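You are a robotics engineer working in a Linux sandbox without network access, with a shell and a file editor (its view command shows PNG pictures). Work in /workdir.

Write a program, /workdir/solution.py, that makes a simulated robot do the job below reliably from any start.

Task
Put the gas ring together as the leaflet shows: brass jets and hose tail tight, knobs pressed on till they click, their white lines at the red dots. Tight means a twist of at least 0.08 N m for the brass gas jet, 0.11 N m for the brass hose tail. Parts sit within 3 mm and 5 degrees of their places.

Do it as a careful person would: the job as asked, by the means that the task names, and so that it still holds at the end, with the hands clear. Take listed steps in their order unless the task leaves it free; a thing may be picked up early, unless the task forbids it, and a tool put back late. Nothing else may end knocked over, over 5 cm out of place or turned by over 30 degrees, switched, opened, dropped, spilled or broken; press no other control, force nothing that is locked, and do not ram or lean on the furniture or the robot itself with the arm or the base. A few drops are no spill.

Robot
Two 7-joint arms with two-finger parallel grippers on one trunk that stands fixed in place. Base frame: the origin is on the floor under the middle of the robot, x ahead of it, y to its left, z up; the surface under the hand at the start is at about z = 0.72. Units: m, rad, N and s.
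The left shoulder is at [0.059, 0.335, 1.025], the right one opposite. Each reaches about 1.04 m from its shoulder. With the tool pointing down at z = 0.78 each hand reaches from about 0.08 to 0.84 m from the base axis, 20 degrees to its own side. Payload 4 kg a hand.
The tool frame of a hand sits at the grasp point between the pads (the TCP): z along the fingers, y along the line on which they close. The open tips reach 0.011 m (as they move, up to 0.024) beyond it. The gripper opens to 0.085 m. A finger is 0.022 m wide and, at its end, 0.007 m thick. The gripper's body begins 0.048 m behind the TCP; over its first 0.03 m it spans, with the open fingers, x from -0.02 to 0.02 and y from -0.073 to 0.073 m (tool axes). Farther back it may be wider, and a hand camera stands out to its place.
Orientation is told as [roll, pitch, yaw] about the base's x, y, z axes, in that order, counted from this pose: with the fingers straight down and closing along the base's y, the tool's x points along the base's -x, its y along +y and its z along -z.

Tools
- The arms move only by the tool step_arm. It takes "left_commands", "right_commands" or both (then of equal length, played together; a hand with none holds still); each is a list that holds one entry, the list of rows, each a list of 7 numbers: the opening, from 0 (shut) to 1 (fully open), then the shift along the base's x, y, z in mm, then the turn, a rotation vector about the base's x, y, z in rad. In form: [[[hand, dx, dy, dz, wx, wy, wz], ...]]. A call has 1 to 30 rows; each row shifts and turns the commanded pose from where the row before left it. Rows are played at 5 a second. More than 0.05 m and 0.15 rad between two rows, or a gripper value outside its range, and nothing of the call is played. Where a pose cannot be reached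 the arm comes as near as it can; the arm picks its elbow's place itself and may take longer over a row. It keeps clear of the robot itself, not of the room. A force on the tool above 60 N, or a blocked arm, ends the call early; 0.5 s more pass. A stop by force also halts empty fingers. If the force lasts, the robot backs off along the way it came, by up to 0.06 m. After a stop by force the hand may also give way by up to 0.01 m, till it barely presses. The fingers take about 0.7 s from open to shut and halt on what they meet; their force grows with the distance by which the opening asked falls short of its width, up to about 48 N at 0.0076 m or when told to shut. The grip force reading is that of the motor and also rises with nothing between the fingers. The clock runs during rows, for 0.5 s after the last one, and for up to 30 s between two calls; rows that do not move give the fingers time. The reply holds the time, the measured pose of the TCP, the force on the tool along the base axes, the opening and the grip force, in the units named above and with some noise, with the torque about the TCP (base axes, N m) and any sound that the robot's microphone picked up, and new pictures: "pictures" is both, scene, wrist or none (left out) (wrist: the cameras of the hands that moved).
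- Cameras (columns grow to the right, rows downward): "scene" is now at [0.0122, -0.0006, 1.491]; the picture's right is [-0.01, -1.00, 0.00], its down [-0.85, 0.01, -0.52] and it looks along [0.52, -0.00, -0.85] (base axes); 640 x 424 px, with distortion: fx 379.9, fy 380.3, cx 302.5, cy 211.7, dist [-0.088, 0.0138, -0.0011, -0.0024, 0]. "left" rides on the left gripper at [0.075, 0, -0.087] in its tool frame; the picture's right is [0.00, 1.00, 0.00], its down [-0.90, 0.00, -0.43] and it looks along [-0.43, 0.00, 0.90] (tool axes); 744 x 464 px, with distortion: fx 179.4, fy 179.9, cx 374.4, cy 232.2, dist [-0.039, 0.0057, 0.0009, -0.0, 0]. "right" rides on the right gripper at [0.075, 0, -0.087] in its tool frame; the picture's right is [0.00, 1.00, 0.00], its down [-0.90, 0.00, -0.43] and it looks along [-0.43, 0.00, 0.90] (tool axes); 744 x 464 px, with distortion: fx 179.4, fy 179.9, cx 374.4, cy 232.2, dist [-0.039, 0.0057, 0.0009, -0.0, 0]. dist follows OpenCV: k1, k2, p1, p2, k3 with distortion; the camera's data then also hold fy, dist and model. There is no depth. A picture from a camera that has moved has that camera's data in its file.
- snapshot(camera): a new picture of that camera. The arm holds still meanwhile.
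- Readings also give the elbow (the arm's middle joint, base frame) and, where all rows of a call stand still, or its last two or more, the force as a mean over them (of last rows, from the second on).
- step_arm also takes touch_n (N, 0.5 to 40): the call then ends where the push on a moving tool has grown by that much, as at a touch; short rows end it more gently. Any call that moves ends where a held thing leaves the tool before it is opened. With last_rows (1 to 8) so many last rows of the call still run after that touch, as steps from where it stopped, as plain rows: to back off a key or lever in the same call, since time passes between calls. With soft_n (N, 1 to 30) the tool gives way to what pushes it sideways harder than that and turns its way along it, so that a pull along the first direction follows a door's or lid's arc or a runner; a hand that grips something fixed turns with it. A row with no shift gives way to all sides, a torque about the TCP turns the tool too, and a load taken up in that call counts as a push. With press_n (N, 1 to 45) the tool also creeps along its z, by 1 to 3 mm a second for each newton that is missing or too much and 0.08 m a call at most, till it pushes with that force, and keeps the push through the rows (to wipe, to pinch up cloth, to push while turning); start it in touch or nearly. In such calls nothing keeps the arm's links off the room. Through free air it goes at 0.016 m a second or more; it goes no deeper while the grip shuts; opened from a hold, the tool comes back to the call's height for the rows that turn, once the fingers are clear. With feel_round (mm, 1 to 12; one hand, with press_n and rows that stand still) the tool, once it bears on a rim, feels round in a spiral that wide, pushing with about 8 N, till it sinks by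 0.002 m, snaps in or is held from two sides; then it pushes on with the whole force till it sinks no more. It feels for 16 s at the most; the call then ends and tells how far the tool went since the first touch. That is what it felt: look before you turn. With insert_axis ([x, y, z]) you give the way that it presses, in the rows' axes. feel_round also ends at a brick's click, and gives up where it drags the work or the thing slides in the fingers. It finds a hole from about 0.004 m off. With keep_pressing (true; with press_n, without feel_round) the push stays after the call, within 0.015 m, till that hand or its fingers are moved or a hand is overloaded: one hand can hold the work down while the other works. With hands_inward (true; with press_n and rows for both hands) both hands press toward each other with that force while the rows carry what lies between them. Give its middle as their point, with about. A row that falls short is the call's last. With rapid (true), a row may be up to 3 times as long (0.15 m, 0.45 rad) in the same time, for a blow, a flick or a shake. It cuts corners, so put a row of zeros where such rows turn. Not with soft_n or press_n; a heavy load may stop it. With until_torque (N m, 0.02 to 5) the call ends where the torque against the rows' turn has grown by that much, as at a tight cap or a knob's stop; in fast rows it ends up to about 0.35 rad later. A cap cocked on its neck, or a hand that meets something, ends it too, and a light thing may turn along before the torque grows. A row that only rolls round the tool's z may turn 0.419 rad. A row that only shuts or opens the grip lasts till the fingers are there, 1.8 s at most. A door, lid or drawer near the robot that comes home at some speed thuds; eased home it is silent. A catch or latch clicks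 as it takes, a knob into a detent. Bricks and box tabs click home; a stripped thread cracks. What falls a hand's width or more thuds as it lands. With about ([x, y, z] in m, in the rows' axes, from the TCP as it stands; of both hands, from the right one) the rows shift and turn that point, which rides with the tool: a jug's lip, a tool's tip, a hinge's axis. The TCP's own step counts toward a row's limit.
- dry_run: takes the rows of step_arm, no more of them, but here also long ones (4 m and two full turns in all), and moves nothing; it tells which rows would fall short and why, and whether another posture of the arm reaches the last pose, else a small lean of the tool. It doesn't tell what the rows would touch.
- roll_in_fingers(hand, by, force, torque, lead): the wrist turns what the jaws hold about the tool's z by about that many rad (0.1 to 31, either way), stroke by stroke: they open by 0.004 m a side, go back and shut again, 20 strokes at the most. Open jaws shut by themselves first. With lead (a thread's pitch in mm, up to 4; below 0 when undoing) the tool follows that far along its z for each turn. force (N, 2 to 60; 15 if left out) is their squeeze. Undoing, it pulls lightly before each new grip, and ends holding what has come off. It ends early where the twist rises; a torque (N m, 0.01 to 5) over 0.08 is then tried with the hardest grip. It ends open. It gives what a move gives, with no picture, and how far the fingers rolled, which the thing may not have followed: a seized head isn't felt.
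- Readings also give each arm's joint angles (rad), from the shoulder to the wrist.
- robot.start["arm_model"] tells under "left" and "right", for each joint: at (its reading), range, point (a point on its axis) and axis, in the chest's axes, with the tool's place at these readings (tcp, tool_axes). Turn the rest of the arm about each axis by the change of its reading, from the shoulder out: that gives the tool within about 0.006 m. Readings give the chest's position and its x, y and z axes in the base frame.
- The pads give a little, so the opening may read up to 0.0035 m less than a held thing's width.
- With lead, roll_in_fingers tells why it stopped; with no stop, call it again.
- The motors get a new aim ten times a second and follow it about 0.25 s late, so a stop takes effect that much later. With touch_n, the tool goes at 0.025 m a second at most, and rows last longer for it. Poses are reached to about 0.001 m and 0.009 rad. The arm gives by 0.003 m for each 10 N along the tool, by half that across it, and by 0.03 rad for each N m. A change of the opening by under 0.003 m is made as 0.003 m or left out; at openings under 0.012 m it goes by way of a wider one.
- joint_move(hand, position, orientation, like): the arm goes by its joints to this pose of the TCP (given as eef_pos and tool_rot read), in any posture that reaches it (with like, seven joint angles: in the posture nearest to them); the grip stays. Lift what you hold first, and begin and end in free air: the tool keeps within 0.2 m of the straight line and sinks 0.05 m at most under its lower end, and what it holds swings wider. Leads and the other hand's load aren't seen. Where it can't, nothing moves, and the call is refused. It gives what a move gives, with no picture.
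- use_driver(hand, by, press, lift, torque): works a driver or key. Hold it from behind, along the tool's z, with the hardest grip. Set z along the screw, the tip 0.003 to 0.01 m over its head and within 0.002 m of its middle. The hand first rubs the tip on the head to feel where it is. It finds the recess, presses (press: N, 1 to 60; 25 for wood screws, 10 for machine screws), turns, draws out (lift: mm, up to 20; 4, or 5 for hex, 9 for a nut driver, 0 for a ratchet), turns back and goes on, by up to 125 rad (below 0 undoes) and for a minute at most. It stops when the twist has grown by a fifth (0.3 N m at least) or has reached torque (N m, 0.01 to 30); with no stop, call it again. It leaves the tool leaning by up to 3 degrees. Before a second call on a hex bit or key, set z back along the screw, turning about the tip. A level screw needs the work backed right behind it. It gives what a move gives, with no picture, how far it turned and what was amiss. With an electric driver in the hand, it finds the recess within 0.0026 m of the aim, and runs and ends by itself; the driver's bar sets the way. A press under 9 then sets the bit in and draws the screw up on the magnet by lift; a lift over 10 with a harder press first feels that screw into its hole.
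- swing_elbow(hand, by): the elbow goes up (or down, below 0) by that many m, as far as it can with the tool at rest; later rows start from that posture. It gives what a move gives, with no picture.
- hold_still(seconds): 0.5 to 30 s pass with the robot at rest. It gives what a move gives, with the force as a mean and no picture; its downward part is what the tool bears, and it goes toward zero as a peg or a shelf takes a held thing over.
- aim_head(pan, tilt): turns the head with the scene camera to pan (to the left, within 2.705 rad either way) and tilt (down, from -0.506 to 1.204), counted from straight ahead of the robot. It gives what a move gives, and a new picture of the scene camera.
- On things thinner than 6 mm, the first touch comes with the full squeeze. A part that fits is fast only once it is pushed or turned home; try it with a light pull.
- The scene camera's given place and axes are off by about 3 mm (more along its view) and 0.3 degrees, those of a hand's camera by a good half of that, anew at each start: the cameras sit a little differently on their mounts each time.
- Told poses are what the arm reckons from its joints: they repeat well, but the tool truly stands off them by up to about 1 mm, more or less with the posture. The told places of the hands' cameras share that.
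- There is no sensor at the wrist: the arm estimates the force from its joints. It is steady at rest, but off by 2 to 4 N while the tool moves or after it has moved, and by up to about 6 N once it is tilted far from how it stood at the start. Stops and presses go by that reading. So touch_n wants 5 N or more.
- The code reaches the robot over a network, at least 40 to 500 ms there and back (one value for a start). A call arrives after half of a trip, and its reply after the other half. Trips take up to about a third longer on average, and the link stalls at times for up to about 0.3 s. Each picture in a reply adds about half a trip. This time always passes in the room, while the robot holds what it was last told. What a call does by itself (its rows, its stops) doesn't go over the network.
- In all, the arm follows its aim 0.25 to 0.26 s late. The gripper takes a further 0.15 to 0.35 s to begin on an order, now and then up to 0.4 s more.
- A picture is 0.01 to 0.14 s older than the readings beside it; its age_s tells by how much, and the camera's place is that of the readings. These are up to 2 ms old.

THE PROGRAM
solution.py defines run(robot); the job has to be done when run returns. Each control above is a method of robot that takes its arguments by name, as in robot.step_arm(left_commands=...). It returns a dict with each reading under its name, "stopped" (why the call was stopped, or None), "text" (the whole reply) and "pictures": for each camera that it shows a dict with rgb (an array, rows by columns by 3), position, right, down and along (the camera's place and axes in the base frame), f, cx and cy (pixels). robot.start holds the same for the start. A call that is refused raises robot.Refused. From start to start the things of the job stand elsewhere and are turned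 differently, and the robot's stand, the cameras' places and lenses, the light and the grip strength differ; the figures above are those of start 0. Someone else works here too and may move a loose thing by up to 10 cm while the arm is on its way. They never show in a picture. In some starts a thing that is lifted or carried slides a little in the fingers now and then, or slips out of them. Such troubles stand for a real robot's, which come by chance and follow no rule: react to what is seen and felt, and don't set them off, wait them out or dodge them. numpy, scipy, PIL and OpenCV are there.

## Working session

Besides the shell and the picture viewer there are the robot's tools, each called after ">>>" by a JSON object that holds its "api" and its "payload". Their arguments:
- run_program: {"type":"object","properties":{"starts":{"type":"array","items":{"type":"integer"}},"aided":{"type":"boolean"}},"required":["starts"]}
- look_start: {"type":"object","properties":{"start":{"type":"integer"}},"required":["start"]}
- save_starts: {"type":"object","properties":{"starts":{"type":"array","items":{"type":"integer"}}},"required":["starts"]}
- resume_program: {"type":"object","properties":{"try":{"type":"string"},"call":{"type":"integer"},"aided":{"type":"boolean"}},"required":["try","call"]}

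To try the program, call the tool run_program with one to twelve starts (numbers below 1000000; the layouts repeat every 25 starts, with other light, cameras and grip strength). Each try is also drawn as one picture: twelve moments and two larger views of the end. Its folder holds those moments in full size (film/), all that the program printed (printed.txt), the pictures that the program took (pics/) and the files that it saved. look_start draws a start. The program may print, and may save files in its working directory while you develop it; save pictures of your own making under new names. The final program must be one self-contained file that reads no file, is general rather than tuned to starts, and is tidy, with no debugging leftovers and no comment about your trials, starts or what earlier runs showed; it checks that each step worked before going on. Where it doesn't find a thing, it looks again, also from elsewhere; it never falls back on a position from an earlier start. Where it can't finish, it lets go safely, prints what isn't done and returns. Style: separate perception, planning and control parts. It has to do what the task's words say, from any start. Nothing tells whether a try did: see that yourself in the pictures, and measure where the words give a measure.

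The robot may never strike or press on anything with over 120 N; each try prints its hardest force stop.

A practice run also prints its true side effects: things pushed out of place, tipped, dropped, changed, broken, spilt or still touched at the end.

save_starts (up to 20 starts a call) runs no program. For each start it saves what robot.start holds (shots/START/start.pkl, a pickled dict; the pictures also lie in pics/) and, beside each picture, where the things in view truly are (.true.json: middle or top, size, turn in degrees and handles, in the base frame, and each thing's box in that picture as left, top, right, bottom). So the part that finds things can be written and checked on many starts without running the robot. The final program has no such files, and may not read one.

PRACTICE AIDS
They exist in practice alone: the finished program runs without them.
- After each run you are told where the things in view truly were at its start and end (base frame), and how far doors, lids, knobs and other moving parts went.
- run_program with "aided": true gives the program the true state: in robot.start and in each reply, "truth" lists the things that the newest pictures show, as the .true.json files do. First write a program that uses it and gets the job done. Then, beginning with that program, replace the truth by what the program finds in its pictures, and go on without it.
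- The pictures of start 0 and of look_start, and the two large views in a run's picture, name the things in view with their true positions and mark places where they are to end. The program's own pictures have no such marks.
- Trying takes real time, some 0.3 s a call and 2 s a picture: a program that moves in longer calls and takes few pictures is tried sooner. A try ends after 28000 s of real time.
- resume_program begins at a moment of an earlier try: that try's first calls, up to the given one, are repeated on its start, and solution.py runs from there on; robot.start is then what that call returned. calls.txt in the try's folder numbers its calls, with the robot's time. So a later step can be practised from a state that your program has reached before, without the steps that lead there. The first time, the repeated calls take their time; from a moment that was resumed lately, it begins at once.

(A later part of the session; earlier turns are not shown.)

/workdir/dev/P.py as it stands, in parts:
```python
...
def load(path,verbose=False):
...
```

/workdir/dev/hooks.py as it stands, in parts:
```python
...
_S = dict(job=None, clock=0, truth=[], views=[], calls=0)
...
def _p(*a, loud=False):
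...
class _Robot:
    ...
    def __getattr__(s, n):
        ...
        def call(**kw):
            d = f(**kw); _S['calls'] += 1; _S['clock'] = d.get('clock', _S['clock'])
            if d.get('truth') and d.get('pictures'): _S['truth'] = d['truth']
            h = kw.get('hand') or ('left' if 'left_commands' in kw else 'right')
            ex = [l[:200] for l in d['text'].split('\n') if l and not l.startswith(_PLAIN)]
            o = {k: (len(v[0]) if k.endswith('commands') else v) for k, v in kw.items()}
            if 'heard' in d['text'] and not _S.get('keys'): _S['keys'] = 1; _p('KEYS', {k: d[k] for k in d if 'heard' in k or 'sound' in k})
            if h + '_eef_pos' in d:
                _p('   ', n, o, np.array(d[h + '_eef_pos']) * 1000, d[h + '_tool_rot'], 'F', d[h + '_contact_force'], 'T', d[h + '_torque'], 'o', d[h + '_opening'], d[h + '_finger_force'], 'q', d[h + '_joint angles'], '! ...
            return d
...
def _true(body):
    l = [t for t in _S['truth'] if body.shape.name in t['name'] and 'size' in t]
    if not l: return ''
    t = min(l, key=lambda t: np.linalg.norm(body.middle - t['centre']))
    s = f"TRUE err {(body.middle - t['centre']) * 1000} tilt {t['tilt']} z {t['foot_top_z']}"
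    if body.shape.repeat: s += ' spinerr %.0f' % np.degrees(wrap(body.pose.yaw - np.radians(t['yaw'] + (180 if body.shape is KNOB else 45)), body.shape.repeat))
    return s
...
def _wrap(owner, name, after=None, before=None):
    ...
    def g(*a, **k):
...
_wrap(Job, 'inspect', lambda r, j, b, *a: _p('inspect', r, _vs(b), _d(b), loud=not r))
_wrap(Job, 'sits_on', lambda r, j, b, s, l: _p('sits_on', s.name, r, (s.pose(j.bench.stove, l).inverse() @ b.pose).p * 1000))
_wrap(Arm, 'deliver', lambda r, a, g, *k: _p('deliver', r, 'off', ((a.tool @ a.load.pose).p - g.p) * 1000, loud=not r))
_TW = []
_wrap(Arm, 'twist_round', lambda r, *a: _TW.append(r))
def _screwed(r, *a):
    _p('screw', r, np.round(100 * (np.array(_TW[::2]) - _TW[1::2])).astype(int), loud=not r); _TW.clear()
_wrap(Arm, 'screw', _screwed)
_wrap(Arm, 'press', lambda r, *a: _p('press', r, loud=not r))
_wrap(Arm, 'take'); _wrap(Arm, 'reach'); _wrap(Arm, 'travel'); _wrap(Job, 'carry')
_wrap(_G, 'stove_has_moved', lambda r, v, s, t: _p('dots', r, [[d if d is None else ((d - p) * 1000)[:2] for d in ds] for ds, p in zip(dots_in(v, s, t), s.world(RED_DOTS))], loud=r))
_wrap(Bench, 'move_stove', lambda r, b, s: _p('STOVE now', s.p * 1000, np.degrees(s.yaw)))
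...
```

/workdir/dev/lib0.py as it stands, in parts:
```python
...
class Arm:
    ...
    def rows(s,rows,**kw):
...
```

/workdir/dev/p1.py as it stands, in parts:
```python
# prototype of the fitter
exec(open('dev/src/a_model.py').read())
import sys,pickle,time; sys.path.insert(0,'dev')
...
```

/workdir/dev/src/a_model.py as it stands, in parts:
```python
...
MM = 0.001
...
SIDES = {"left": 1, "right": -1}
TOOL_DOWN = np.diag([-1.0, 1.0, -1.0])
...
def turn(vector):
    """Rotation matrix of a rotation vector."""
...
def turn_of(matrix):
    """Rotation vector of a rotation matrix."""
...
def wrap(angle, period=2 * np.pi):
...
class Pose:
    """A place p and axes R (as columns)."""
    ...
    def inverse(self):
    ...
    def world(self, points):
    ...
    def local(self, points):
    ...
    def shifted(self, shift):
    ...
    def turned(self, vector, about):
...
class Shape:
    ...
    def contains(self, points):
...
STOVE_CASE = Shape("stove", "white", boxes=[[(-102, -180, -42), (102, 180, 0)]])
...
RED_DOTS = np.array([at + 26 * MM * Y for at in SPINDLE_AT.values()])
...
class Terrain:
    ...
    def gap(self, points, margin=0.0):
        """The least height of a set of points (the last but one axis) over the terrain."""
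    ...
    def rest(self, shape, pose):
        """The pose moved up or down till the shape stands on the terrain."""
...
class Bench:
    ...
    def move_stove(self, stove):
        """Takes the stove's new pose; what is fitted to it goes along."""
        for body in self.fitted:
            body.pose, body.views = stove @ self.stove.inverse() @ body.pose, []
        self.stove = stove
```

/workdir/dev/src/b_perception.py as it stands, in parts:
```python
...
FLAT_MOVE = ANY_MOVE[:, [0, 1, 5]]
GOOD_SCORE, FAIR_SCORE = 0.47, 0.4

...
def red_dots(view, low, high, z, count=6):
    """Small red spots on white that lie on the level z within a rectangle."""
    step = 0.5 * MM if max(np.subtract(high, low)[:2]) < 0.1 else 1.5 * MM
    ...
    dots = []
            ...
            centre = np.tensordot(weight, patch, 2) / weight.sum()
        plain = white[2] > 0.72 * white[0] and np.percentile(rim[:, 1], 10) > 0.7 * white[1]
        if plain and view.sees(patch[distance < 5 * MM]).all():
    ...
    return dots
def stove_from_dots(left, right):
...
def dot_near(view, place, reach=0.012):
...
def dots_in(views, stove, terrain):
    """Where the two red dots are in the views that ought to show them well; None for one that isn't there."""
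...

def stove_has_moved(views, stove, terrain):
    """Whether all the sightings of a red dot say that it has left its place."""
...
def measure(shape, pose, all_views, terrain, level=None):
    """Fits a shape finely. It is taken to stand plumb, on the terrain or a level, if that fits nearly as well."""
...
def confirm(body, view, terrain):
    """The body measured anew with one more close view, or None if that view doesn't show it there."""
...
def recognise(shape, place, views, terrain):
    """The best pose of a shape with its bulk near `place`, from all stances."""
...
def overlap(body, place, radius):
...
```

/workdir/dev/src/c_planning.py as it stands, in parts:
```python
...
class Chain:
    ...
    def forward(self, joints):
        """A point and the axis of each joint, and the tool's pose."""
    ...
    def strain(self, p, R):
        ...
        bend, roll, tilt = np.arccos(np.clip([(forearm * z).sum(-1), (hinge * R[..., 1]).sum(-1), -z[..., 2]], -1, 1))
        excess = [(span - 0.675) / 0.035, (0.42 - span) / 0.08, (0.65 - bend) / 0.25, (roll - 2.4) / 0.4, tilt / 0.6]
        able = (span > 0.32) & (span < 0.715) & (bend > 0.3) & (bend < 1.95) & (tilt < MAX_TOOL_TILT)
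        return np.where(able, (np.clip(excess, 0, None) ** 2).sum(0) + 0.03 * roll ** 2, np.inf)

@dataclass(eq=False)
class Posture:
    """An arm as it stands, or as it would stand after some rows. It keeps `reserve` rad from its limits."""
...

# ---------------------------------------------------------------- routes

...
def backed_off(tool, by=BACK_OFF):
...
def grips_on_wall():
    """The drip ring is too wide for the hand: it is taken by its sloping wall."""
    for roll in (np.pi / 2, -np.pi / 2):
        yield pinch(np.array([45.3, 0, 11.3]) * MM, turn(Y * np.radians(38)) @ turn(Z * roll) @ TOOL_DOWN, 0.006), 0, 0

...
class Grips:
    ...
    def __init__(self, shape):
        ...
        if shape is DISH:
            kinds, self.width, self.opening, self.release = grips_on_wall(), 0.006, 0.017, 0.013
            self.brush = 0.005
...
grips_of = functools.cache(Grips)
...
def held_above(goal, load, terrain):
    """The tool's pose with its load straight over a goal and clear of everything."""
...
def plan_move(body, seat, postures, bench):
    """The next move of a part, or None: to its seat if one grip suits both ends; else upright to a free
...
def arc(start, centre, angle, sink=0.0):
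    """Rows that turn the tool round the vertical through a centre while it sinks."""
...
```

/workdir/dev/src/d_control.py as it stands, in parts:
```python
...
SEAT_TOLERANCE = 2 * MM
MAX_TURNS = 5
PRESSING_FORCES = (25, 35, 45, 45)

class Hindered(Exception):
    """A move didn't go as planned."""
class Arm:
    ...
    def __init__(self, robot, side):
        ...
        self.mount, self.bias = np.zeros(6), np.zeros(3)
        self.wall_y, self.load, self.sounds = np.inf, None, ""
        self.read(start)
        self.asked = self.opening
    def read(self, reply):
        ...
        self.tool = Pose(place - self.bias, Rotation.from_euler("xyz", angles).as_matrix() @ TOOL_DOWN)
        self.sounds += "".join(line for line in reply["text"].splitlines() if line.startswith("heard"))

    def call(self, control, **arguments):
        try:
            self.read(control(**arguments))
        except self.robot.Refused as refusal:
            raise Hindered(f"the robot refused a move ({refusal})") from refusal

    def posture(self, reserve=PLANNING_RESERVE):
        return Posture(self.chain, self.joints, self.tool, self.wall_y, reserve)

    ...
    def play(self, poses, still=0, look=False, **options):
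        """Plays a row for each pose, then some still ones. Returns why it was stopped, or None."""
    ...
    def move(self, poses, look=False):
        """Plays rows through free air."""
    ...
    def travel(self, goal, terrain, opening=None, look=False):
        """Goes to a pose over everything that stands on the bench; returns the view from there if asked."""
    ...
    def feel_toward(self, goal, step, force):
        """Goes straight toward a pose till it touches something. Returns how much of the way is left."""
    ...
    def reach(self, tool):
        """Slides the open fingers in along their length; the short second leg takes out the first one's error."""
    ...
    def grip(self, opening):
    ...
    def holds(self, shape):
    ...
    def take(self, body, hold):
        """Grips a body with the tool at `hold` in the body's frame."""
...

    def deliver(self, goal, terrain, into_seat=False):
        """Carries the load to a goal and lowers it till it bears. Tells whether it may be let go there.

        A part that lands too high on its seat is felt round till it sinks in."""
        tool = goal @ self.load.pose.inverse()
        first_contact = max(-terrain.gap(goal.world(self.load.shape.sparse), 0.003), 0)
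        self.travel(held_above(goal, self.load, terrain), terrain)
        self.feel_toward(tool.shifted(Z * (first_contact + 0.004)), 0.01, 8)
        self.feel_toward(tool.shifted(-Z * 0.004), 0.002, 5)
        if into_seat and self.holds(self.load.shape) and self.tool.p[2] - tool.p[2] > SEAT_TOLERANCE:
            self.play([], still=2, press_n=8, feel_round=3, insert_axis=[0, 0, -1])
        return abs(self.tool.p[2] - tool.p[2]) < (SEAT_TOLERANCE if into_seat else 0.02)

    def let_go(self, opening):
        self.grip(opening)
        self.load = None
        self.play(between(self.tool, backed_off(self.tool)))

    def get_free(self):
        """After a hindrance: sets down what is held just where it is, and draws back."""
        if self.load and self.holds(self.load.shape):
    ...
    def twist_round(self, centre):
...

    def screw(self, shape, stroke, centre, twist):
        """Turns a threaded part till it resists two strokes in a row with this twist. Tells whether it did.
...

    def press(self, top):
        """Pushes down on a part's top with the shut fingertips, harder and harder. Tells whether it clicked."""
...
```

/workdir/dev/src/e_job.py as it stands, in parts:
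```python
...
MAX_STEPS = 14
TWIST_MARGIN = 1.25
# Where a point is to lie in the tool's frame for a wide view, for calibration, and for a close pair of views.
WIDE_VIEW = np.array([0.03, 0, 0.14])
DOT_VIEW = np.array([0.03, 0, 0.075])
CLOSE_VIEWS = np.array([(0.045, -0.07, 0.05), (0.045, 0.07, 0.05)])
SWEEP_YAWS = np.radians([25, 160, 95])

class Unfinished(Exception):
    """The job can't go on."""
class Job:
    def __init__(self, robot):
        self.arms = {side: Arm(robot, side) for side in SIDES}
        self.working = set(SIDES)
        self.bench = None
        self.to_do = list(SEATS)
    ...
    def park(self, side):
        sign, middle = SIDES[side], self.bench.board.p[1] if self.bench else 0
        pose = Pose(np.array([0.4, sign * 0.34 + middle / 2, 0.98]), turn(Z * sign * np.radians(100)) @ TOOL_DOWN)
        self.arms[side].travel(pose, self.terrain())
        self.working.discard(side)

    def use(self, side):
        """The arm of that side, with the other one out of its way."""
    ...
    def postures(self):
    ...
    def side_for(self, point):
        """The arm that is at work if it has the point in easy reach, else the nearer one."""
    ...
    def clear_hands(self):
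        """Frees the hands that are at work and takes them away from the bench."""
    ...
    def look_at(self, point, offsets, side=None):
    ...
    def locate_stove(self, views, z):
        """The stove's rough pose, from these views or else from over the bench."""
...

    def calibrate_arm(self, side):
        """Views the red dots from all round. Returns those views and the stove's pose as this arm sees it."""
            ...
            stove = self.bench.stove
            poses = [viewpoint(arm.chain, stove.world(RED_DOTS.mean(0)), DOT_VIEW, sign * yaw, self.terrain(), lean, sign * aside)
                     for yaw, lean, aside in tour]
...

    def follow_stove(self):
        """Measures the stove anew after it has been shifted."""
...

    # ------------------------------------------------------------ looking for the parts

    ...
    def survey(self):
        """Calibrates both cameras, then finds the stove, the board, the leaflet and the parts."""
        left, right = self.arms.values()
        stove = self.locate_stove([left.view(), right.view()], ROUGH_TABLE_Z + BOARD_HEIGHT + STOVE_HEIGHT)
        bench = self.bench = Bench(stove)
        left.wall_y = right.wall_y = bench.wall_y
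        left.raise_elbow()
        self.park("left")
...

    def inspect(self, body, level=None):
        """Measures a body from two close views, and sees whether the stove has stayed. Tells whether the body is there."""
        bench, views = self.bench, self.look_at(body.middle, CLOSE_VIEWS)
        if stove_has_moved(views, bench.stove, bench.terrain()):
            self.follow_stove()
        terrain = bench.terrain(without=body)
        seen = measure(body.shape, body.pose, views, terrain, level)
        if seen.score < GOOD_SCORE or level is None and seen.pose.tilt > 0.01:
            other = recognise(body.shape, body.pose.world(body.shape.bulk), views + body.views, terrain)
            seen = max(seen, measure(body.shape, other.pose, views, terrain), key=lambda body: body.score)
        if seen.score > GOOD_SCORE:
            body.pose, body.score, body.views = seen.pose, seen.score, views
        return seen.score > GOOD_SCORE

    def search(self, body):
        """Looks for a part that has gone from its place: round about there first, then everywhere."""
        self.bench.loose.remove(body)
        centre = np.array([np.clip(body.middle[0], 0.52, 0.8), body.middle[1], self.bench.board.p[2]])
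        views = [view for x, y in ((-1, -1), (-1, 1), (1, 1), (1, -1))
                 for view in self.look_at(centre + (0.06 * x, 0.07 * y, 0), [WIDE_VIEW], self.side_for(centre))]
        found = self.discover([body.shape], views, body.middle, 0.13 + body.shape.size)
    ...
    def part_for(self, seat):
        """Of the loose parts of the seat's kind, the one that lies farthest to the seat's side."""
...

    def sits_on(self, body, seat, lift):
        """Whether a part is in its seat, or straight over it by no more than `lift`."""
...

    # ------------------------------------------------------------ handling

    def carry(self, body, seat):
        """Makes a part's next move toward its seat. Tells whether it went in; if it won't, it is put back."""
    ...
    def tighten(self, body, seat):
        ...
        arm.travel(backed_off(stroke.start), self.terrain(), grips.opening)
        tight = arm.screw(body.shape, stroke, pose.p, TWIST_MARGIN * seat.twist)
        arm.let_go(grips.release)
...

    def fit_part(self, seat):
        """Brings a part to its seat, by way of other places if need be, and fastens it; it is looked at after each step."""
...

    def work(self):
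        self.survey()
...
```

```bash
cd /workdir; python - <<'EOF'
import re
def sub(path, old, new, count=1):
    s = open(path).read()
    assert s.count(old) >= 1, (path, old[:60])
    open(path, 'w').write(s.replace(old, new, count))

# ---- planning: crossing cost, keep-out, dish grip
P = 'dev/src/c_planning.py'
sub(P, '''        excess = [(span - 0.675) / 0.035, (0.42 - span) / 0.08, (0.65 - bend) / 0.25, (roll - 2.4) / 0.4, tilt / 0.6]
''', '''        across = -p[..., 1] * np.sign(self.shoulder[1])
        excess = [(span - 0.675) / 0.035, (0.42 - span) / 0.08, (0.65 - bend) / 0.25, (roll - 2.4) / 0.4, tilt / 0.6,
                  (across - 0.08) / 0.12]
''')
s = open(P).read()
a, b = s.index('@dataclass(eq=False)\nclass Posture'), s.index('# ---------------------------------------------------------------- routes')
s = s[:a] + '''def parking_pose(side, bench_y):
    """Where a hand waits while the other one works."""
    sign = SIDES[side]
    return Pose(np.array([0.4, sign * 0.34 + bench_y / 2, 0.98]), turn(Z * sign * np.radians(100)) @ TOOL_DOWN)


@dataclass(eq=False)
class Posture:
    """An arm as it stands, or as it would stand after some rows. It keeps `reserve` rad from its limits."""
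    chain: Chain
    joints: np.ndarray
    tool: Pose
    wall_y: float
    other_hand: np.ndarray
    reserve: float

    def room(self, points, tool):
        """How much room is to spare toward the wall, the robot's trunk and the waiting hand."""
        forearm_and_hand = np.array([(points[3] + points[5]) / 2, points[5], tool.p])
        return np.array([self.wall_y - 0.075 - points[3:, 1].max(), points[4:, 0].min() - 0.16,
                         np.linalg.norm((forearm_and_hand - self.other_hand)[:, :2], axis=1).min() - 0.2])

    def after(self, rows):
        """Follows the rows with the least joint motion, as the arm does; None where it can't."""
        joints, (low, high) = self.joints, self.chain.range.T + [[self.reserve], [-self.reserve]]
        low[3] += 0.13
        low, high = np.minimum(low, joints - 0.02), np.maximum(high, joints + 0.02)
        least_bend = min(0.1 + self.reserve, 0.9 * abs(joints[5]))
        least_room = np.minimum(0.1 * self.reserve, self.room(*self.chain.forward(joints)[::2]) - 0.003)
        for pose in rows + rows[-1:]:
            points, axes, tool = self.chain.forward(joints)
            jacobian = np.vstack([np.cross(axes, tool.p - points).T, axes.T])
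            miss = np.concatenate([pose.p - tool.p, turn_of(pose.R @ tool.R.T)])
            step = jacobian.T @ np.linalg.solve(jacobian @ jacobian.T + 1e-7 * np.eye(6), miss)
            joints = joints + step
            within_range = (joints > low).all() and (joints < high).all()
            regular = np.abs(step).max() < 0.8 - self.reserve and abs(joints[5]) > least_bend
            if not (within_range and regular and (self.room(points, tool) > least_room).all()):
                return None
        return replace(self, joints=joints, tool=rows[-1])


''' + s[b:]
open(P, 'w').write(s)
sub(P, 'np.array([45.3, 0, 11.3])', 'np.array([44.3, 0, 10])')
sub(P, 'grips_on_wall(), 0.006, 0.017, 0.013', 'grips_on_wall(), 0.006, 0.0145, 0.0125')

# ---- perception: lenient dots
B = 'dev/src/b_perception.py'
sub(B, 'np.percentile(rim[:, 1], 10) > 0.7 * white[1]', 'np.percentile(rim[:, 1], 25) > 0.7 * white[1]')
s = open(B).read()
a, b = s.index('def stove_has_moved'), s.index('def calibrate')
s = s[:a] + '''def dots_in_place(views, stove, terrain):
    """Whether the red dots are where they belong, as far as the views show them."""
    return all(not dots or any(dot is not None and np.linalg.norm(dot - place) < 2 * MM for dot in dots)
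               for dots, place in zip(dots_in(views, stove, terrain), stove.world(RED_DOTS)))


def measure_stove(views, stove):
    """The stove's pose from a close view of each of its dots, or None."""
    dots = [dot_near(view, place, 0.02) for view, place in zip(views, stove.world(RED_DOTS))]
    if len(dots) < 2 or any(dot is None for dot in dots):
        return None
    stove = stove_from_dots(*dots)
    return stove if np.abs(stove.world(RED_DOTS) - dots).max() < 1.5 * MM else None


''' + s[b:]
open(B, 'w').write(s)

# ---- control
C = 'dev/src/d_control.py'
sub(C, '''MAX_TURNS = 5
''', '''THREAD_PITCH = 1 * MM
SPARE_TURNS = 1.5
PROBING_STEPS, PROBING_STEP = 6, np.radians(5.5)
''')
sub(C, '''        self.wall_y, self.load, self.sounds = np.inf, None, ""
''', '''        self.partner, self.parking, self.wall_y = None, parking_pose(side, 0), np.inf
        self.load, self.sounds = None, ""
''')
sub(C, '''        self.sounds += "".join(line for line in reply["text"].splitlines() if line.startswith("heard"))
''', '''        self.sounds += str(reply.get("heard") or "")
''')
sub(C, '''            self.read(control(**arguments))
        except self.robot.Refused as refusal:
            raise Hindered(f"the robot refused a move ({refusal})") from refusal
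''', '''            reply = control(**arguments)
        except self.robot.Refused as refusal:
            raise Hindered(f"the robot refused a move ({refusal})") from refusal
        self.read(reply)
        self.partner.read(reply)
''')
sub(C, 'self.tool, self.wall_y, reserve)', 'self.tool, self.wall_y, self.partner.parking.p, reserve)')
s = open(C).read()
a, b = s.index('    def screw('), s.index('    def press(')
s = s[:a] + '''    def resistance(self, centre, opening):
        """Turns what is gripped in short steps, then opens. Returns the twist that it withstood.

        The twist comes and goes as the pads slip over the part's facets, and the reading drifts as the
        arm moves; so the higher readings are compared with those after the fingers have opened."""
        turning, idle = [], []
        for _ in range(PROBING_STEPS):
            self.play(arc(self.tool, centre, -PROBING_STEP))
            turning.append(self.twist_round(centre))
        for _ in range(3):
            self.grip(opening)
            idle.append(self.twist_round(centre))
        return np.mean(sorted(turning)[PROBING_STEPS // 2:]) - np.mean(idle)

    def screw(self, shape, stroke, centre, depth, twist):
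        """Screws a part down by a depth, and on till it withstands a twist. Tells whether it did."""
        opening, per_turn = grips_of(shape).release, 2 * np.pi / stroke.angle
        free_strokes = round(per_turn * depth / THREAD_PITCH)
        self.reach(stroke.start)
        for count in range(free_strokes + int(per_turn * SPARE_TURNS)):
            probing = count >= free_strokes
            self.grip(0)
            if not self.holds(shape):
                break
            self.play(arc(self.tool, centre, probing * PROBING_STEPS * PROBING_STEP - stroke.angle, sink=0.002))
            if not probing:
                self.grip(opening)
            elif self.resistance(centre, opening) > twist:
                return True
            self.move(arc(stroke.start.turned(-Z * stroke.angle, centre), centre, stroke.angle))
        return False

''' + s[b:]
open(C, 'w').write(s)

# ---- job
J = 'dev/src/e_job.py'
sub(J, '''TWIST_MARGIN = 1.25
# Where a point is to lie in the tool's frame for a wide view, for calibration, and for a close pair of views.
WIDE_VIEW = np.array([0.03, 0, 0.14])
DOT_VIEW = np.array([0.03, 0, 0.075])
CLOSE_VIEWS = np.array([(0.045, -0.07, 0.05), (0.045, 0.07, 0.05)])
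''', '''MAX_FASTENING_TRIES = 3
TWIST_MARGIN = 0.08
# Where a point is to lie in the tool's frame for each kind of view.
WIDE_VIEW = np.array([0.03, 0, 0.14])
CALIBRATION_VIEW = np.array([0.03, 0, 0.075])
PLUMB_VIEW = np.array([0.075, 0, 0.06])
CLOSE_PAIRS = np.array([[(0.045, -0.07, 0.05), (0.045, 0.07, 0.05)], [(0.1, 0, 0.05), (0, 0, 0.06)]])
''')
sub(J, '''        self.working = set(SIDES)
''', '''        left, right = self.arms.values()
        left.partner, right.partner = right, left
        self.working = set(SIDES)
''')
sub(J, '''        sign, middle = SIDES[side], self.bench.board.p[1] if self.bench else 0
        pose = Pose(np.array([0.4, sign * 0.34 + middle / 2, 0.98]), turn(Z * sign * np.radians(100)) @ TOOL_DOWN)
        self.arms[side].travel(pose, self.terrain())
''', '''        arm = self.arms[side]
        arm.travel(arm.parking, self.terrain())
''')
sub(J, 'DOT_VIEW, sign * yaw', 'CALIBRATION_VIEW, sign * yaw')
s = open(J).read()
a, b = s.index('    def follow_stove('), s.index('    # ------------------------------------------------------------ looking for the parts')
s = s[:a] + '''    def check_stove(self):
        """Measures the stove, which stands loose, and follows it if it has been shifted."""
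        bench, rough = self.bench, self.bench.stove
        for _ in range(3):
            middle = rough.world(RED_DOTS.mean(0))
            views = [view for dot in rough.world(RED_DOTS + 0.02 * Y)
                     for view in self.look_at(dot, [PLUMB_VIEW], self.side_for(middle))]
            stove = measure_stove(views, rough)
            if stove:
                if np.abs(stove.world(RED_DOTS) - bench.stove.world(RED_DOTS)).max() > MM:
                    bench.move_stove(stove)
                return
            rough = self.locate_stove(self.look_at(middle + 0.06 * Y, [WIDE_VIEW]), rough.p[2])
        raise Unfinished("the stove's red dots can't be made out")

''' + s[b:]
open(J, 'w').write(s)
sub(J, '''        left.wall_y = right.wall_y = bench.wall_y
''', '''        for side, arm in self.arms.items():
            arm.wall_y, arm.parking = bench.wall_y, parking_pose(side, bench.board.p[1])
''')
s = open(J).read()
a, b = s.index('    def inspect('), s.index('    def search(')
s = s[:a] + '''    def inspect(self, body, level=None):
        """Measures a body from close views, and sees whether the stove has stayed. Tells whether the body is there."""
        bench, views = self.bench, []
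        for pair in CLOSE_PAIRS:
            views += self.look_at(body.middle, pair)
            if not dots_in_place(views[-2:], bench.stove, bench.terrain()):
                self.check_stove()
            terrain = bench.terrain(without=body)
            seen = measure(body.shape, body.pose, views, terrain, level)
            if seen.score < GOOD_SCORE or level is None and seen.pose.tilt > 0.01:
                other = recognise(body.shape, body.pose.world(body.shape.bulk), views + body.views, terrain)
                seen = max(seen, measure(body.shape, other.pose, views, terrain), key=lambda body: body.score)
            if seen.score > GOOD_SCORE:
                break
        found = seen.score > (GOOD_SCORE if level is None else POOR_SCORE)
        if found:
            body.pose, body.score, body.views = seen.pose, seen.score, views
        return found

''' + s[b:]
a, b = s.index('    def sits_on('), s.index('    # ------------------------------------------------------------ handling')
s = s[:a] + '''    def sits_on(self, body, seat):
        """Whether a part is in its seat, or on its thread over it."""
        miss = seat.pose(self.bench.stove).inverse() @ body.pose
        spin = wrap(miss.yaw, body.shape.repeat) if body.shape.repeat else 0
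        distance = np.linalg.norm(miss.p - Z * np.clip(miss.p[2], 0, seat.proud))
        return distance < 2.5 * MM and max(miss.tilt, abs(spin)) < np.radians(10 if seat.twist else 4)

''' + s[b:]
a, b = s.index('    def fit_part('), s.index('    def work(')
s = s[:a] + '''    def place(self, seat):
        """Brings a part to its seat, by way of other places if need be, and looks at it after each move."""
        body, trouble = self.part_for(seat), "it doesn't stay in its place"
        seen, landed = body.pose.tilt < 0.01, False
        for _ in range(MAX_STEPS):
            try:
                level = seat.pose(self.bench.stove, seat.proud).p[2] if landed else None
                if not seen and not self.inspect(body, level):
                    body = self.search(body) or self.part_for(seat)
                if self.sits_on(body, seat):
                    return body
                seen = landed = False
                landed = self.carry(body, seat)
            except Hindered as hindrance:
                trouble, seen = hindrance, False
                self.clear_hands()
        raise Unfinished(f"the {seat.name} can't be placed: {trouble}")

    def fit_part(self, seat):
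        """Places a part and, if it is of that kind, screws or presses it home."""
        fasten = self.tighten if seat.twist else self.press_home if seat.clicks else None
        for _ in range(MAX_FASTENING_TRIES):
            body, fast = self.place(seat), not fasten
            if fasten:
                try:
                    fast = fasten(body, seat)
                    self.check_stove()
                except Hindered:
                    self.clear_hands()
            if fast:
                body.pose, body.views = seat.pose(self.bench.stove), []
                self.bench.loose.remove(body)
                self.bench.fitted.append(body)
                return
        raise Unfinished(f"the {seat.name} can't be fastened")

''' + s[b:]
open(J, 'w').write(s)
sub(J, 'arm.screw(body.shape, stroke, pose.p, TWIST_MARGIN * seat.twist)', 'arm.screw(body.shape, stroke, pose.p, seat.proud, seat.twist + TWIST_MARGIN)')
sub(B, 'GOOD_SCORE, FAIR_SCORE = 0.47, 0.4', 'GOOD_SCORE, FAIR_SCORE, POOR_SCORE = 0.47, 0.4, 0.33')
EOF
sed -n '/def part_for/,$p' dev/src/e_job.py
```

```text
    def part_for(self, seat):
        """Of the loose parts of the seat's kind, the one that lies farthest to the seat's side."""
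        parts = [body for body in self.bench.loose if body.shape is seat.shape]
        if not parts:
            raise Unfinished(f"the {seat.name} can't be found")
        return max(parts, key=lambda body: body.pose.p[1] * np.sign(seat.at[1]))

    def sits_on(self, body, seat):
        """Whether a part is in its seat, or on its thread over it."""
        miss = seat.pose(self.bench.stove).inverse() @ body.pose
        spin = wrap(miss.yaw, body.shape.repeat) if body.shape.repeat else 0
        distance = np.linalg.norm(miss.p - Z * np.clip(miss.p[2], 0, seat.proud))
        return distance < 2.5 * MM and max(miss.tilt, abs(spin)) < np.radians(10 if seat.twist else 4)

    # ------------------------------------------------------------ handling

    def carry(self, body, seat):
        """Makes a part's next move toward its seat. Tells whether it went in; if it won't, it is put back."""
        move = plan_move(body, seat.pose(self.bench.stove, seat.proud), self.postures(), self.bench)
        if not move:
            raise Hindered(f"no arm can take the {seat.name} as it lies")
        arm, grips, terrain = self.use(move.side), grips_of(body.shape), self.bench.terrain(without=body)
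        view = arm.travel(backed_off(body.pose @ move.hold), self.terrain(), grips.opening, look=True)
        seen = confirm(body, view, terrain)
        if not seen:
            return False
        body.pose, body.views = seen.pose, []
        arm.take(body, move.hold)
        for goal, into_seat in ((move.goal, move.to_seat), (seen.pose, False)):
            with contextlib.suppress(Hindered):
                if arm.holds(body.shape) and arm.deliver(goal, terrain, into_seat) and arm.holds(body.shape):
                    body.pose = arm.tool @ arm.load.pose
                    arm.let_go(grips.release)
                    return into_seat
        body.pose = terrain.rest(body.shape, arm.tool @ arm.load.pose)
        arm.get_free()
        return False

    def tighten(self, body, seat):
        pose, terrain = seat.pose(self.bench.stove), self.bench.terrain(without=body)
        stroke = plan_stroke(body.shape, pose, self.postures(), terrain)
        if not stroke:
            raise Hindered(f"no arm can turn the {seat.name}")
        arm, grips = self.use(stroke.side), grips_of(body.shape)
        arm.travel(backed_off(stroke.start), self.terrain(), grips.opening)
        tight = arm.screw(body.shape, stroke, pose.p, seat.proud, seat.twist + TWIST_MARGIN)
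        arm.let_go(grips.release)
        return tight

    def press_home(self, body, seat):
        top = body.pose.world(Z * body.shape.height)
        arm = self.use(self.side_for(top))
        tool = plan_press(top, arm.posture(), self.terrain())
        if not tool:
            raise Hindered(f"the arm can't get over the {seat.name}")
        arm.travel(backed_off(tool, 0.03), self.terrain(), 0)
        clicked = arm.press(tool)
        arm.let_go(0)
        return clicked

    def place(self, seat):
        """Brings a part to its seat, by way of other places if need be, and looks at it after each move."""
        body, trouble = self.part_for(seat), "it doesn't stay in its place"
        seen, landed = body.pose.tilt < 0.01, False
        for _ in range(MAX_STEPS):
            try:
                level = seat.pose(self.bench.stove, seat.proud).p[2] if landed else None
                if not seen and not self.inspect(body, level):
                    body = self.search(body) or self.part_for(seat)
                if self.sits_on(body, seat):
                    return body
                seen = landed = False
                landed = self.carry(body, seat)
            except Hindered as hindrance:
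                trouble, seen = hindrance, False
                self.clear_hands()
        raise Unfinished(f"the {seat.name} can't be placed: {trouble}")

    def fit_part(self, seat):
        """Places a part and, if it is of that kind, screws or presses it home."""
        fasten = self.tighten if seat.twist else self.press_home if seat.clicks else None
        for _ in range(MAX_FASTENING_TRIES):
            body, fast = self.place(seat), not fasten
            if fasten:
                try:
                    fast = fasten(body, seat)
                    self.check_stove()
                except Hindered:
                    self.clear_hands()
            if fast:
                body.pose, body.views = seat.pose(self.bench.stove), []
                self.bench.loose.remove(body)
                self.bench.fitted.append(body)
                return
        raise Unfinished(f"the {seat.name} can't be fastened")

    def work(self):
        self.survey()
        while self.to_do:
            self.fit_part(self.to_do[0])
            self.to_do.pop(0)


def run(robot):
    job = Job(robot)
    try:
        job.work()
        print("The gas ring is put together.")
    except (Unfinished, Hindered) as reason:
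        print(f"Stopped, because {reason}. Not fitted:", ", ".join(seat.name for seat in job.to_do))
    finally:
        job.clear_hands()
```

```bash
cd /workdir; grep -c SEARCH runs/013_start*/log.txt; python - <<'EOF'
def sub(path, old, new, count=1):
    s = open(path).read()
    assert s.count(old) >= 1, (path, old[:60])
    open(path, 'w').write(s.replace(old, new, count))
J = 'dev/src/e_job.py'
sub(J, '''        """Of the loose parts of the seat's kind, the one that lies farthest to the seat's side."""''',
 '''        """Of the loose parts of the seat's kind, the one at the seat, else the one farthest to the seat's side."""''')
sub(J, '''        return max(parts, key=lambda body: body.pose.p[1] * np.sign(seat.at[1]))''',
 '''        place = seat.pose(self.bench.stove).p
        return max(parts, key=lambda body: (overlap(body, place, 0.02), body.pose.p[1] * np.sign(seat.at[1])))''')
s = open(J).read()
a, b = s.index('    def carry('), s.index('    def tighten(')
s = s[:a] + '''    def carry(self, body, seat):
        """Makes a part's next move toward its seat. If it won't go there it is put back, and the stove is checked."""
        move = plan_move(body, seat.pose(self.bench.stove, seat.proud), self.postures(), self.bench)
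        if not move:
            raise Hindered(f"no arm can take the {seat.name} as it lies")
        arm, grips, terrain = self.use(move.side), grips_of(body.shape), self.bench.terrain(without=body)
        view = arm.travel(backed_off(body.pose @ move.hold), self.terrain(), grips.opening, look=True)
        seen = confirm(body, view, terrain)
        if not seen:
            return
        body.pose, body.views = seen.pose, []
        arm.take(body, move.hold)
        delivered = arm.deliver(move.goal, terrain, move.to_seat)
        if delivered or arm.deliver(seen.pose, terrain):
            body.pose = move.goal if delivered and move.to_seat else arm.tool @ arm.load.pose
            arm.let_go(grips.release)
        else:
            body.pose = terrain.rest(body.shape, arm.tool @ arm.load.pose)
            arm.get_free()
        if not delivered:
            self.check_stove()

''' + s[b:]
a, b = s.index('    def place('), s.index('    def fit_part(')
s = s[:a] + '''    def place(self, seat):
        """Brings a part to its seat, by way of other places if need be, and looks at it after each move."""
        body, trouble = self.part_for(seat), "it doesn't stay in its place"
        known = body.pose.tilt < 0.01 and not self.sits_on(body, seat)
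        for _ in range(MAX_STEPS):
            try:
                if not known and not self.inspect(body, body.pose.p[2] if self.sits_on(body, seat) else None):
                    body = self.search(body) or self.part_for(seat)
                if self.sits_on(body, seat):
                    return body
                self.carry(body, seat)
            except Hindered as hindrance:
                trouble = hindrance
                self.clear_hands()
            known = False
        raise Unfinished(f"the {seat.name} can't be placed: {trouble}")

''' + s[b:]
open(J, 'w').write(s)

C = 'dev/src/d_control.py'
s = open(C).read()
a, b = s.index('    def deliver('), s.index('    def let_go(')
s = s[:a] + '''    def deliver(self, goal, terrain, into_seat=False):
        """Carries the load to a goal and lowers it till it bears. Tells whether it may be let go there.

        A part that lands too high on its seat is felt round till it sinks in."""
        shape, tool = self.load.shape, goal @ self.load.pose.inverse()
        first_contact = max(-terrain.gap(goal.world(shape.sparse), 0.003), 0)
        try:
            if self.holds(shape):
                self.travel(held_above(goal, self.load, terrain), terrain)
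            if self.holds(shape):
                self.feel_toward(tool.shifted(Z * (first_contact + 0.004)), 0.01, 8)
            if self.holds(shape):
                self.feel_toward(tool.shifted(-Z * 0.004), 0.002, 5)
            if self.holds(shape) and into_seat and self.tool.p[2] - tool.p[2] > SEAT_TOLERANCE:
                self.play([], still=2, press_n=8, feel_round=3, insert_axis=[0, 0, -1])
        except Hindered:
            return False
        return self.holds(shape) and abs(self.tool.p[2] - tool.p[2]) < (SEAT_TOLERANCE if into_seat else 0.02)

''' + s[b:]
open(C, 'w').write(s)

A = 'dev/src/a_model.py'
sub(A, '''        """Takes the stove's new pose; what is fitted to it goes along."""
        for body in self.fitted:
            body.pose, body.views = stove @ self.stove.inverse() @ body.pose, []
''', '''        """Takes the stove's new pose; what stands on it goes along."""
        for body in self.loose + self.fitted:
            if STOVE_CASE.contains(self.stove.local(body.middle) * (1, 1, 0) - MM * Z):
                body.pose, body.views = stove @ self.stove.inverse() @ body.pose, []
''')

H = 'dev/hooks.py'
sub(H, "lambda r, j, b, s, l: _p('sits_on', s.name, r, (s.pose(j.bench.stove, l).inverse() @ b.pose).p * 1000))", "lambda r, j, b, s: r and _p('sits_on', s.name, r, (s.pose(j.bench.stove).inverse() @ b.pose).p * 1000))")
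sub(H, "((a.tool @ a.load.pose).p - g.p) * 1000, loud", "((a.tool @ a.load.pose).p - g.p) * 1000, 'o', a.opening, loud")
s = open(H).read()
a, b = s.index("def _screwed"), s.index("_wrap(Arm, 'press'")
s = s[:a] + '''def _probed(r, *a):
    _p('probe %.2f' % r, np.round(100 * (np.array(_TW) - np.mean(_TW[-3:]))).astype(int)); _TW.clear()
_wrap(Arm, 'resistance', _probed)
_wrap(Arm, 'screw', lambda r, *a: _p('screw', r, loud=not r))
''' + s[b:]
s = s.replace("_wrap(_G, 'stove_has_moved',", "_wrap(_G, 'measure_stove', lambda r, v, s: _p('measure_stove', r and ((r.p - s.p) * 1000, round(np.degrees(r.yaw - s.yaw), 2)), loud=not r))\n_wrap(_G, 'dots_in_place',").replace("s.world(RED_DOTS))], loud=r))", "s.world(RED_DOTS))], loud=not r))")
s = s.replace("            if 'heard' in d['text'] and not _S.get('keys'): _S['keys'] = 1; _p('KEYS', {k: d[k] for k in d if 'heard' in k or 'sound' in k})\n", "            if d.get('heard'): _p('HEARD', d['heard'], loud=d['heard'] != 'snap')\n            if d['stopped'] and 'force on the tool' not in d['stopped']: _p('STOP', d['stopped'][:110], loud=True)\n")
s = s.replace("tilt {t['tilt']} z {t['foot_top_z']}\"", "tilt {t['tilt']} yaw {t['yaw']} z {t['foot_top_z']}\"")
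open(H, 'w').write(s)
EOF
dev/build.sh dev/hooks.py; grep -h 'stopped in' runs/013_start1/log.txt | sed 's/.*!//' | cut -c1-150 | sed -E 's/row [0-9]+//' | sort | uniq -c; cat dev/P.py; cat dev/t6.py
```

```text
runs/013_start1/log.txt:0
runs/013_start17/log.txt:0
runs/013_start19/log.txt:0
runs/013_start2/log.txt:0
runs/013_start21/log.txt:0
runs/013_start4/log.txt:0
1794 solution.py
      1 [322 760] EXC in carry Hindered('stopped in  (left hand): the arm was blocked (hand on the other arm); the commanded pose is now the measured on
      1 [322 760] EXC in travel Hindered('stopped in  (left hand): the arm was blocked (hand on the other arm); the commanded pose is now the measured o
      1 [333 786] EXC in carry Hindered('stopped in  (left hand): the arm was blocked (hand on the other arm); the commanded pose is now the measured on
      1 [333 786] EXC in travel Hindered('stopped in  (left hand): the arm was blocked (hand on the other arm); the commanded pose is now the measured o
      1 [344 811] EXC in carry Hindered('stopped in  (left hand): the arm was blocked (hand on the other arm); the commanded pose is now the measured on
      1 [344 811] EXC in travel Hindered('stopped in  (left hand): the arm was blocked (hand on the other arm); the commanded pose is now the measured o
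      1 [355 836] EXC in carry Hindered('stopped in  (left hand): the arm was blocked (hand on the other arm); the commanded pose is now the measured on
      1 [355 836] EXC in travel Hindered('stopped in  (left hand): the arm was blocked (hand on the other arm); the commanded pose is now the measured o
      1 [388 915] EXC in carry Hindered('stopped in  (left hand): the arm was blocked (hand on the other arm); the commanded pose is now the measured on
      1 [388 915] EXC in travel Hindered('stopped in  (left hand): the arm was blocked (hand on the other arm); the commanded pose is now the measured o
      1 stopped in  (left hand): the arm was blocked (hand on the other arm); the commanded pose is now the measured one ['stopped in row 2 (left hand): 
      5 stopped in  (left hand): the arm was blocked (hand on the other arm); the commanded pose is now the measured one ['stopped in row 20 (left hand)
      8 stopped in  (left hand): the force on the tool changed by as much as was asked; the commanded pose now lies on the row's line, as far along as th
      1 stopped in  (left hand): the held thing left the tool; the commanded pose is now the measured one ['stopped in row 6 (left hand): the held thing 
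      6 stopped in  (right hand): the force on the tool changed by as much as was asked; the commanded pose now lies on the row's line, as far along as t
# dev helpers on top of the sources
import sys,pickle,time,glob,os; sys.path.insert(0,'/workdir/dev')
for f in sorted(glob.glob('/workdir/dev/src/*.py')): exec(compile(open(f).read(),f,'exec'))
import util
INVENTORY={x.shape:sum(y.shape is x.shape for y in SEATS) for x in SEATS}
np.set_printoptions(precision=2,suppress=True,linewidth=200)
def mkview(e,mount=np.zeros(6),bias=np.zeros(3)):
    h=e['hand']; r=e['read']
    if h=='scene': v=View(e['pic'])
    else: v=View(e['pic'],Pose(np.array(r[h+'_eef_pos'])-bias,Rotation.from_euler('xyz',r[h+'_tool_rot']).as_matrix()@TOOL_DOWN),r[h+'_opening'],mount)
    v.tag=e['tag']; v.side=h; v.rgb=e['pic']['rgb']; return v
def shape_of(t): return ([s for s in INVENTORY if s.name in t['name']] or [None])[0]
def load(path,verbose=False):
    L=pickle.load(open(path,'rb')); T={}
    for e in L:
        for t in e['truth'] or []:
            if 'size' in t: T[(t['name'],tuple(t['centre']))]=t
    V=[mkview(e) for e in L]; st=find_stove([v for v in V if v.tag=='survey0'],.772); cal={}
    for h in SIDES: cal[h]=calibrate([v for v in V if v.side==h and v.tag=='cal'],st)
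    if verbose: print('stove',st.p*1000,[(h,c[0]*1000,c[1].p*1000,round(np.degrees(c[1].yaw),2)) for h,c in cal.items()])
    st=cal['left'][1]
    V=[mkview(e,cal[e['hand']][0],cal[e['hand']][1].p-st.p) if e['hand'] in cal else mkview(e) for e in L]
    board=Body(BOARD,st@upright([-.038,0,-STOVE_HEIGHT])); ter=Terrain(st.p[2]-STOVE_HEIGHT-BOARD_HEIGHT,[board]+stove_bodies(st))
    return V,[t for t in T.values() if shape_of(t)],st,ter,T
def cam(s):
    c=util.Cam.__new__(util.Cam); c.p=s.pose.p; c.R=s.pose.R.T; c.K=np.array([[s.focal[0],0,s.centre[0]],[0,s.focal[1],s.centre[1]],[0,0,1]]); c.D=s.lens; c.rgb=getattr(s,'rgb',None)
    if c.rgb is None: c.rgb=np.clip(s.colour-10,0,255).astype(np.uint8)
    return c
def overlay(b,v,ter=None,px=200,pad=.008,txt=None):
    im,pr=util.view(cam(v),b.middle,b.shape.size+pad,px,gam=.8); P,n,outer=outline(b.shape,b.pose,v,ter)
    util.draw(im,pr(P[outer]),(0,255,0)); util.draw(im,pr(P[~outer]),(255,0,255))
    if txt: cv2.putText(im,txt,(2,12),0,.42,(255,255,255))
    return im
# offline planning on true layouts
exec(open('dev/P.py').read())
import json
def layout(s):
    seen={}
    for c in ('scene','left','right'):
        for t in json.load(open(f'shots/{s}/pics/000_{c}.true.json'))['things']: seen[(t['name'],tuple(t['centre']))]=t
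    ys=[t['centre'][1] for t in seen.values() if 'table gas' in t['name']] or [.143]
    B=Bench(upright([.693,ys[0],.772])); B.leaflet=upright([.89,ys[0],.72])@Pose(np.zeros(3),turn(Y*LEAFLET_LEAN)); g=B.terrain()
    for t in seen.values():
        sh=shape_of(t)
        if not sh: continue
        c=np.array(t['centre']); tl=np.radians(t['tilt']); yaw=np.radians(t['yaw']+{KNOB:180,SUPPORT:45}.get(sh,0))
        if tl>1: R=turn(np.cross(Z,heading(np.radians(t['yaw'])))*tl)
        else: R=max((turn(np.cross(Z,heading(a))*tl)@turn(Z*yaw) for a in np.arange(72)*np.pi/36),key=lambda R:g.gap(Pose(c-R@sh.middle,R).world(sh.sparse)))
        p=Pose(c-R@sh.middle,R); B.loose.append(Body(sh,g.rest(sh,p) if tl==0 else p))
    return B
def postures(s,B):
    st=pickle.load(open(f'shots/{s}/start.pkl','rb')); P={}
    for h,sg in SIDES.items():
        ch=Chain(st['arm_model'][h],upright(st['chest position'])); q=np.array([-.1,.3,-.25,1.8,.1,1.1,2.4]) if h=='left' else np.array([-.6,.4,-.9,1.8,.3,1.1,2.4]); p=Posture(ch,q,ch.forward(q)[2],9,0.05)
        p=p.after(between(p.tool,Pose(np.array([.42,sg*.33+B.stove.p[1]/2,.98]),turn(Z*sg*1.6)@TOOL_DOWN))); p.wall_y=B.wall_y; p.reserve=.2; P[h]=p
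    return P
def tiltof(t): return round(np.degrees(np.arccos(-t.z[2])))
if __name__=='__main__':
  for s in map(int,sys.argv[1:]):
    B=layout(s); P=postures(s,B); out=[]; t0=time.time()
    for seat in SEATS:
        goal=seat.pose(B.stove,seat.proud); c=[b for b in B.loose if b.shape is seat.shape]
        if not c: out.append(seat.shape.name+' absent'); continue
        b=max(c,key=lambda b:b.pose.p[1]); o=seat.shape.name.split()[-1]+':'
        for k in range(5):
            m=plan_move(b,goal,P,B)
            if not m: o+='FAIL'; break
            o+=f"{m.side[0]}{tiltof(b.pose@m.hold)}>{tiltof(m.goal@m.hold)}"+('' if m.to_seat else f"@{(B.stove.local(m.goal.p)*1000).round().astype(int).tolist()}T{np.degrees(m.goal.tilt):.0f},"); b.pose=m.goal
            if m.to_seat: break
        if seat.twist:
            k=plan_stroke(seat.shape,seat.pose(B.stove),P,B.terrain(b)); o+=' ~'+(f"{k.side[0]}{tiltof(k.start)}/{np.degrees(k.angle):.0f}" if k else 'FAIL')
        b.pose=seat.pose(B.stove); B.loose.remove(b); B.fitted.append(b); out.append(o)
    print(s,'%.0fs'%(time.time()-t0),' | '.join(out),flush=True)
```

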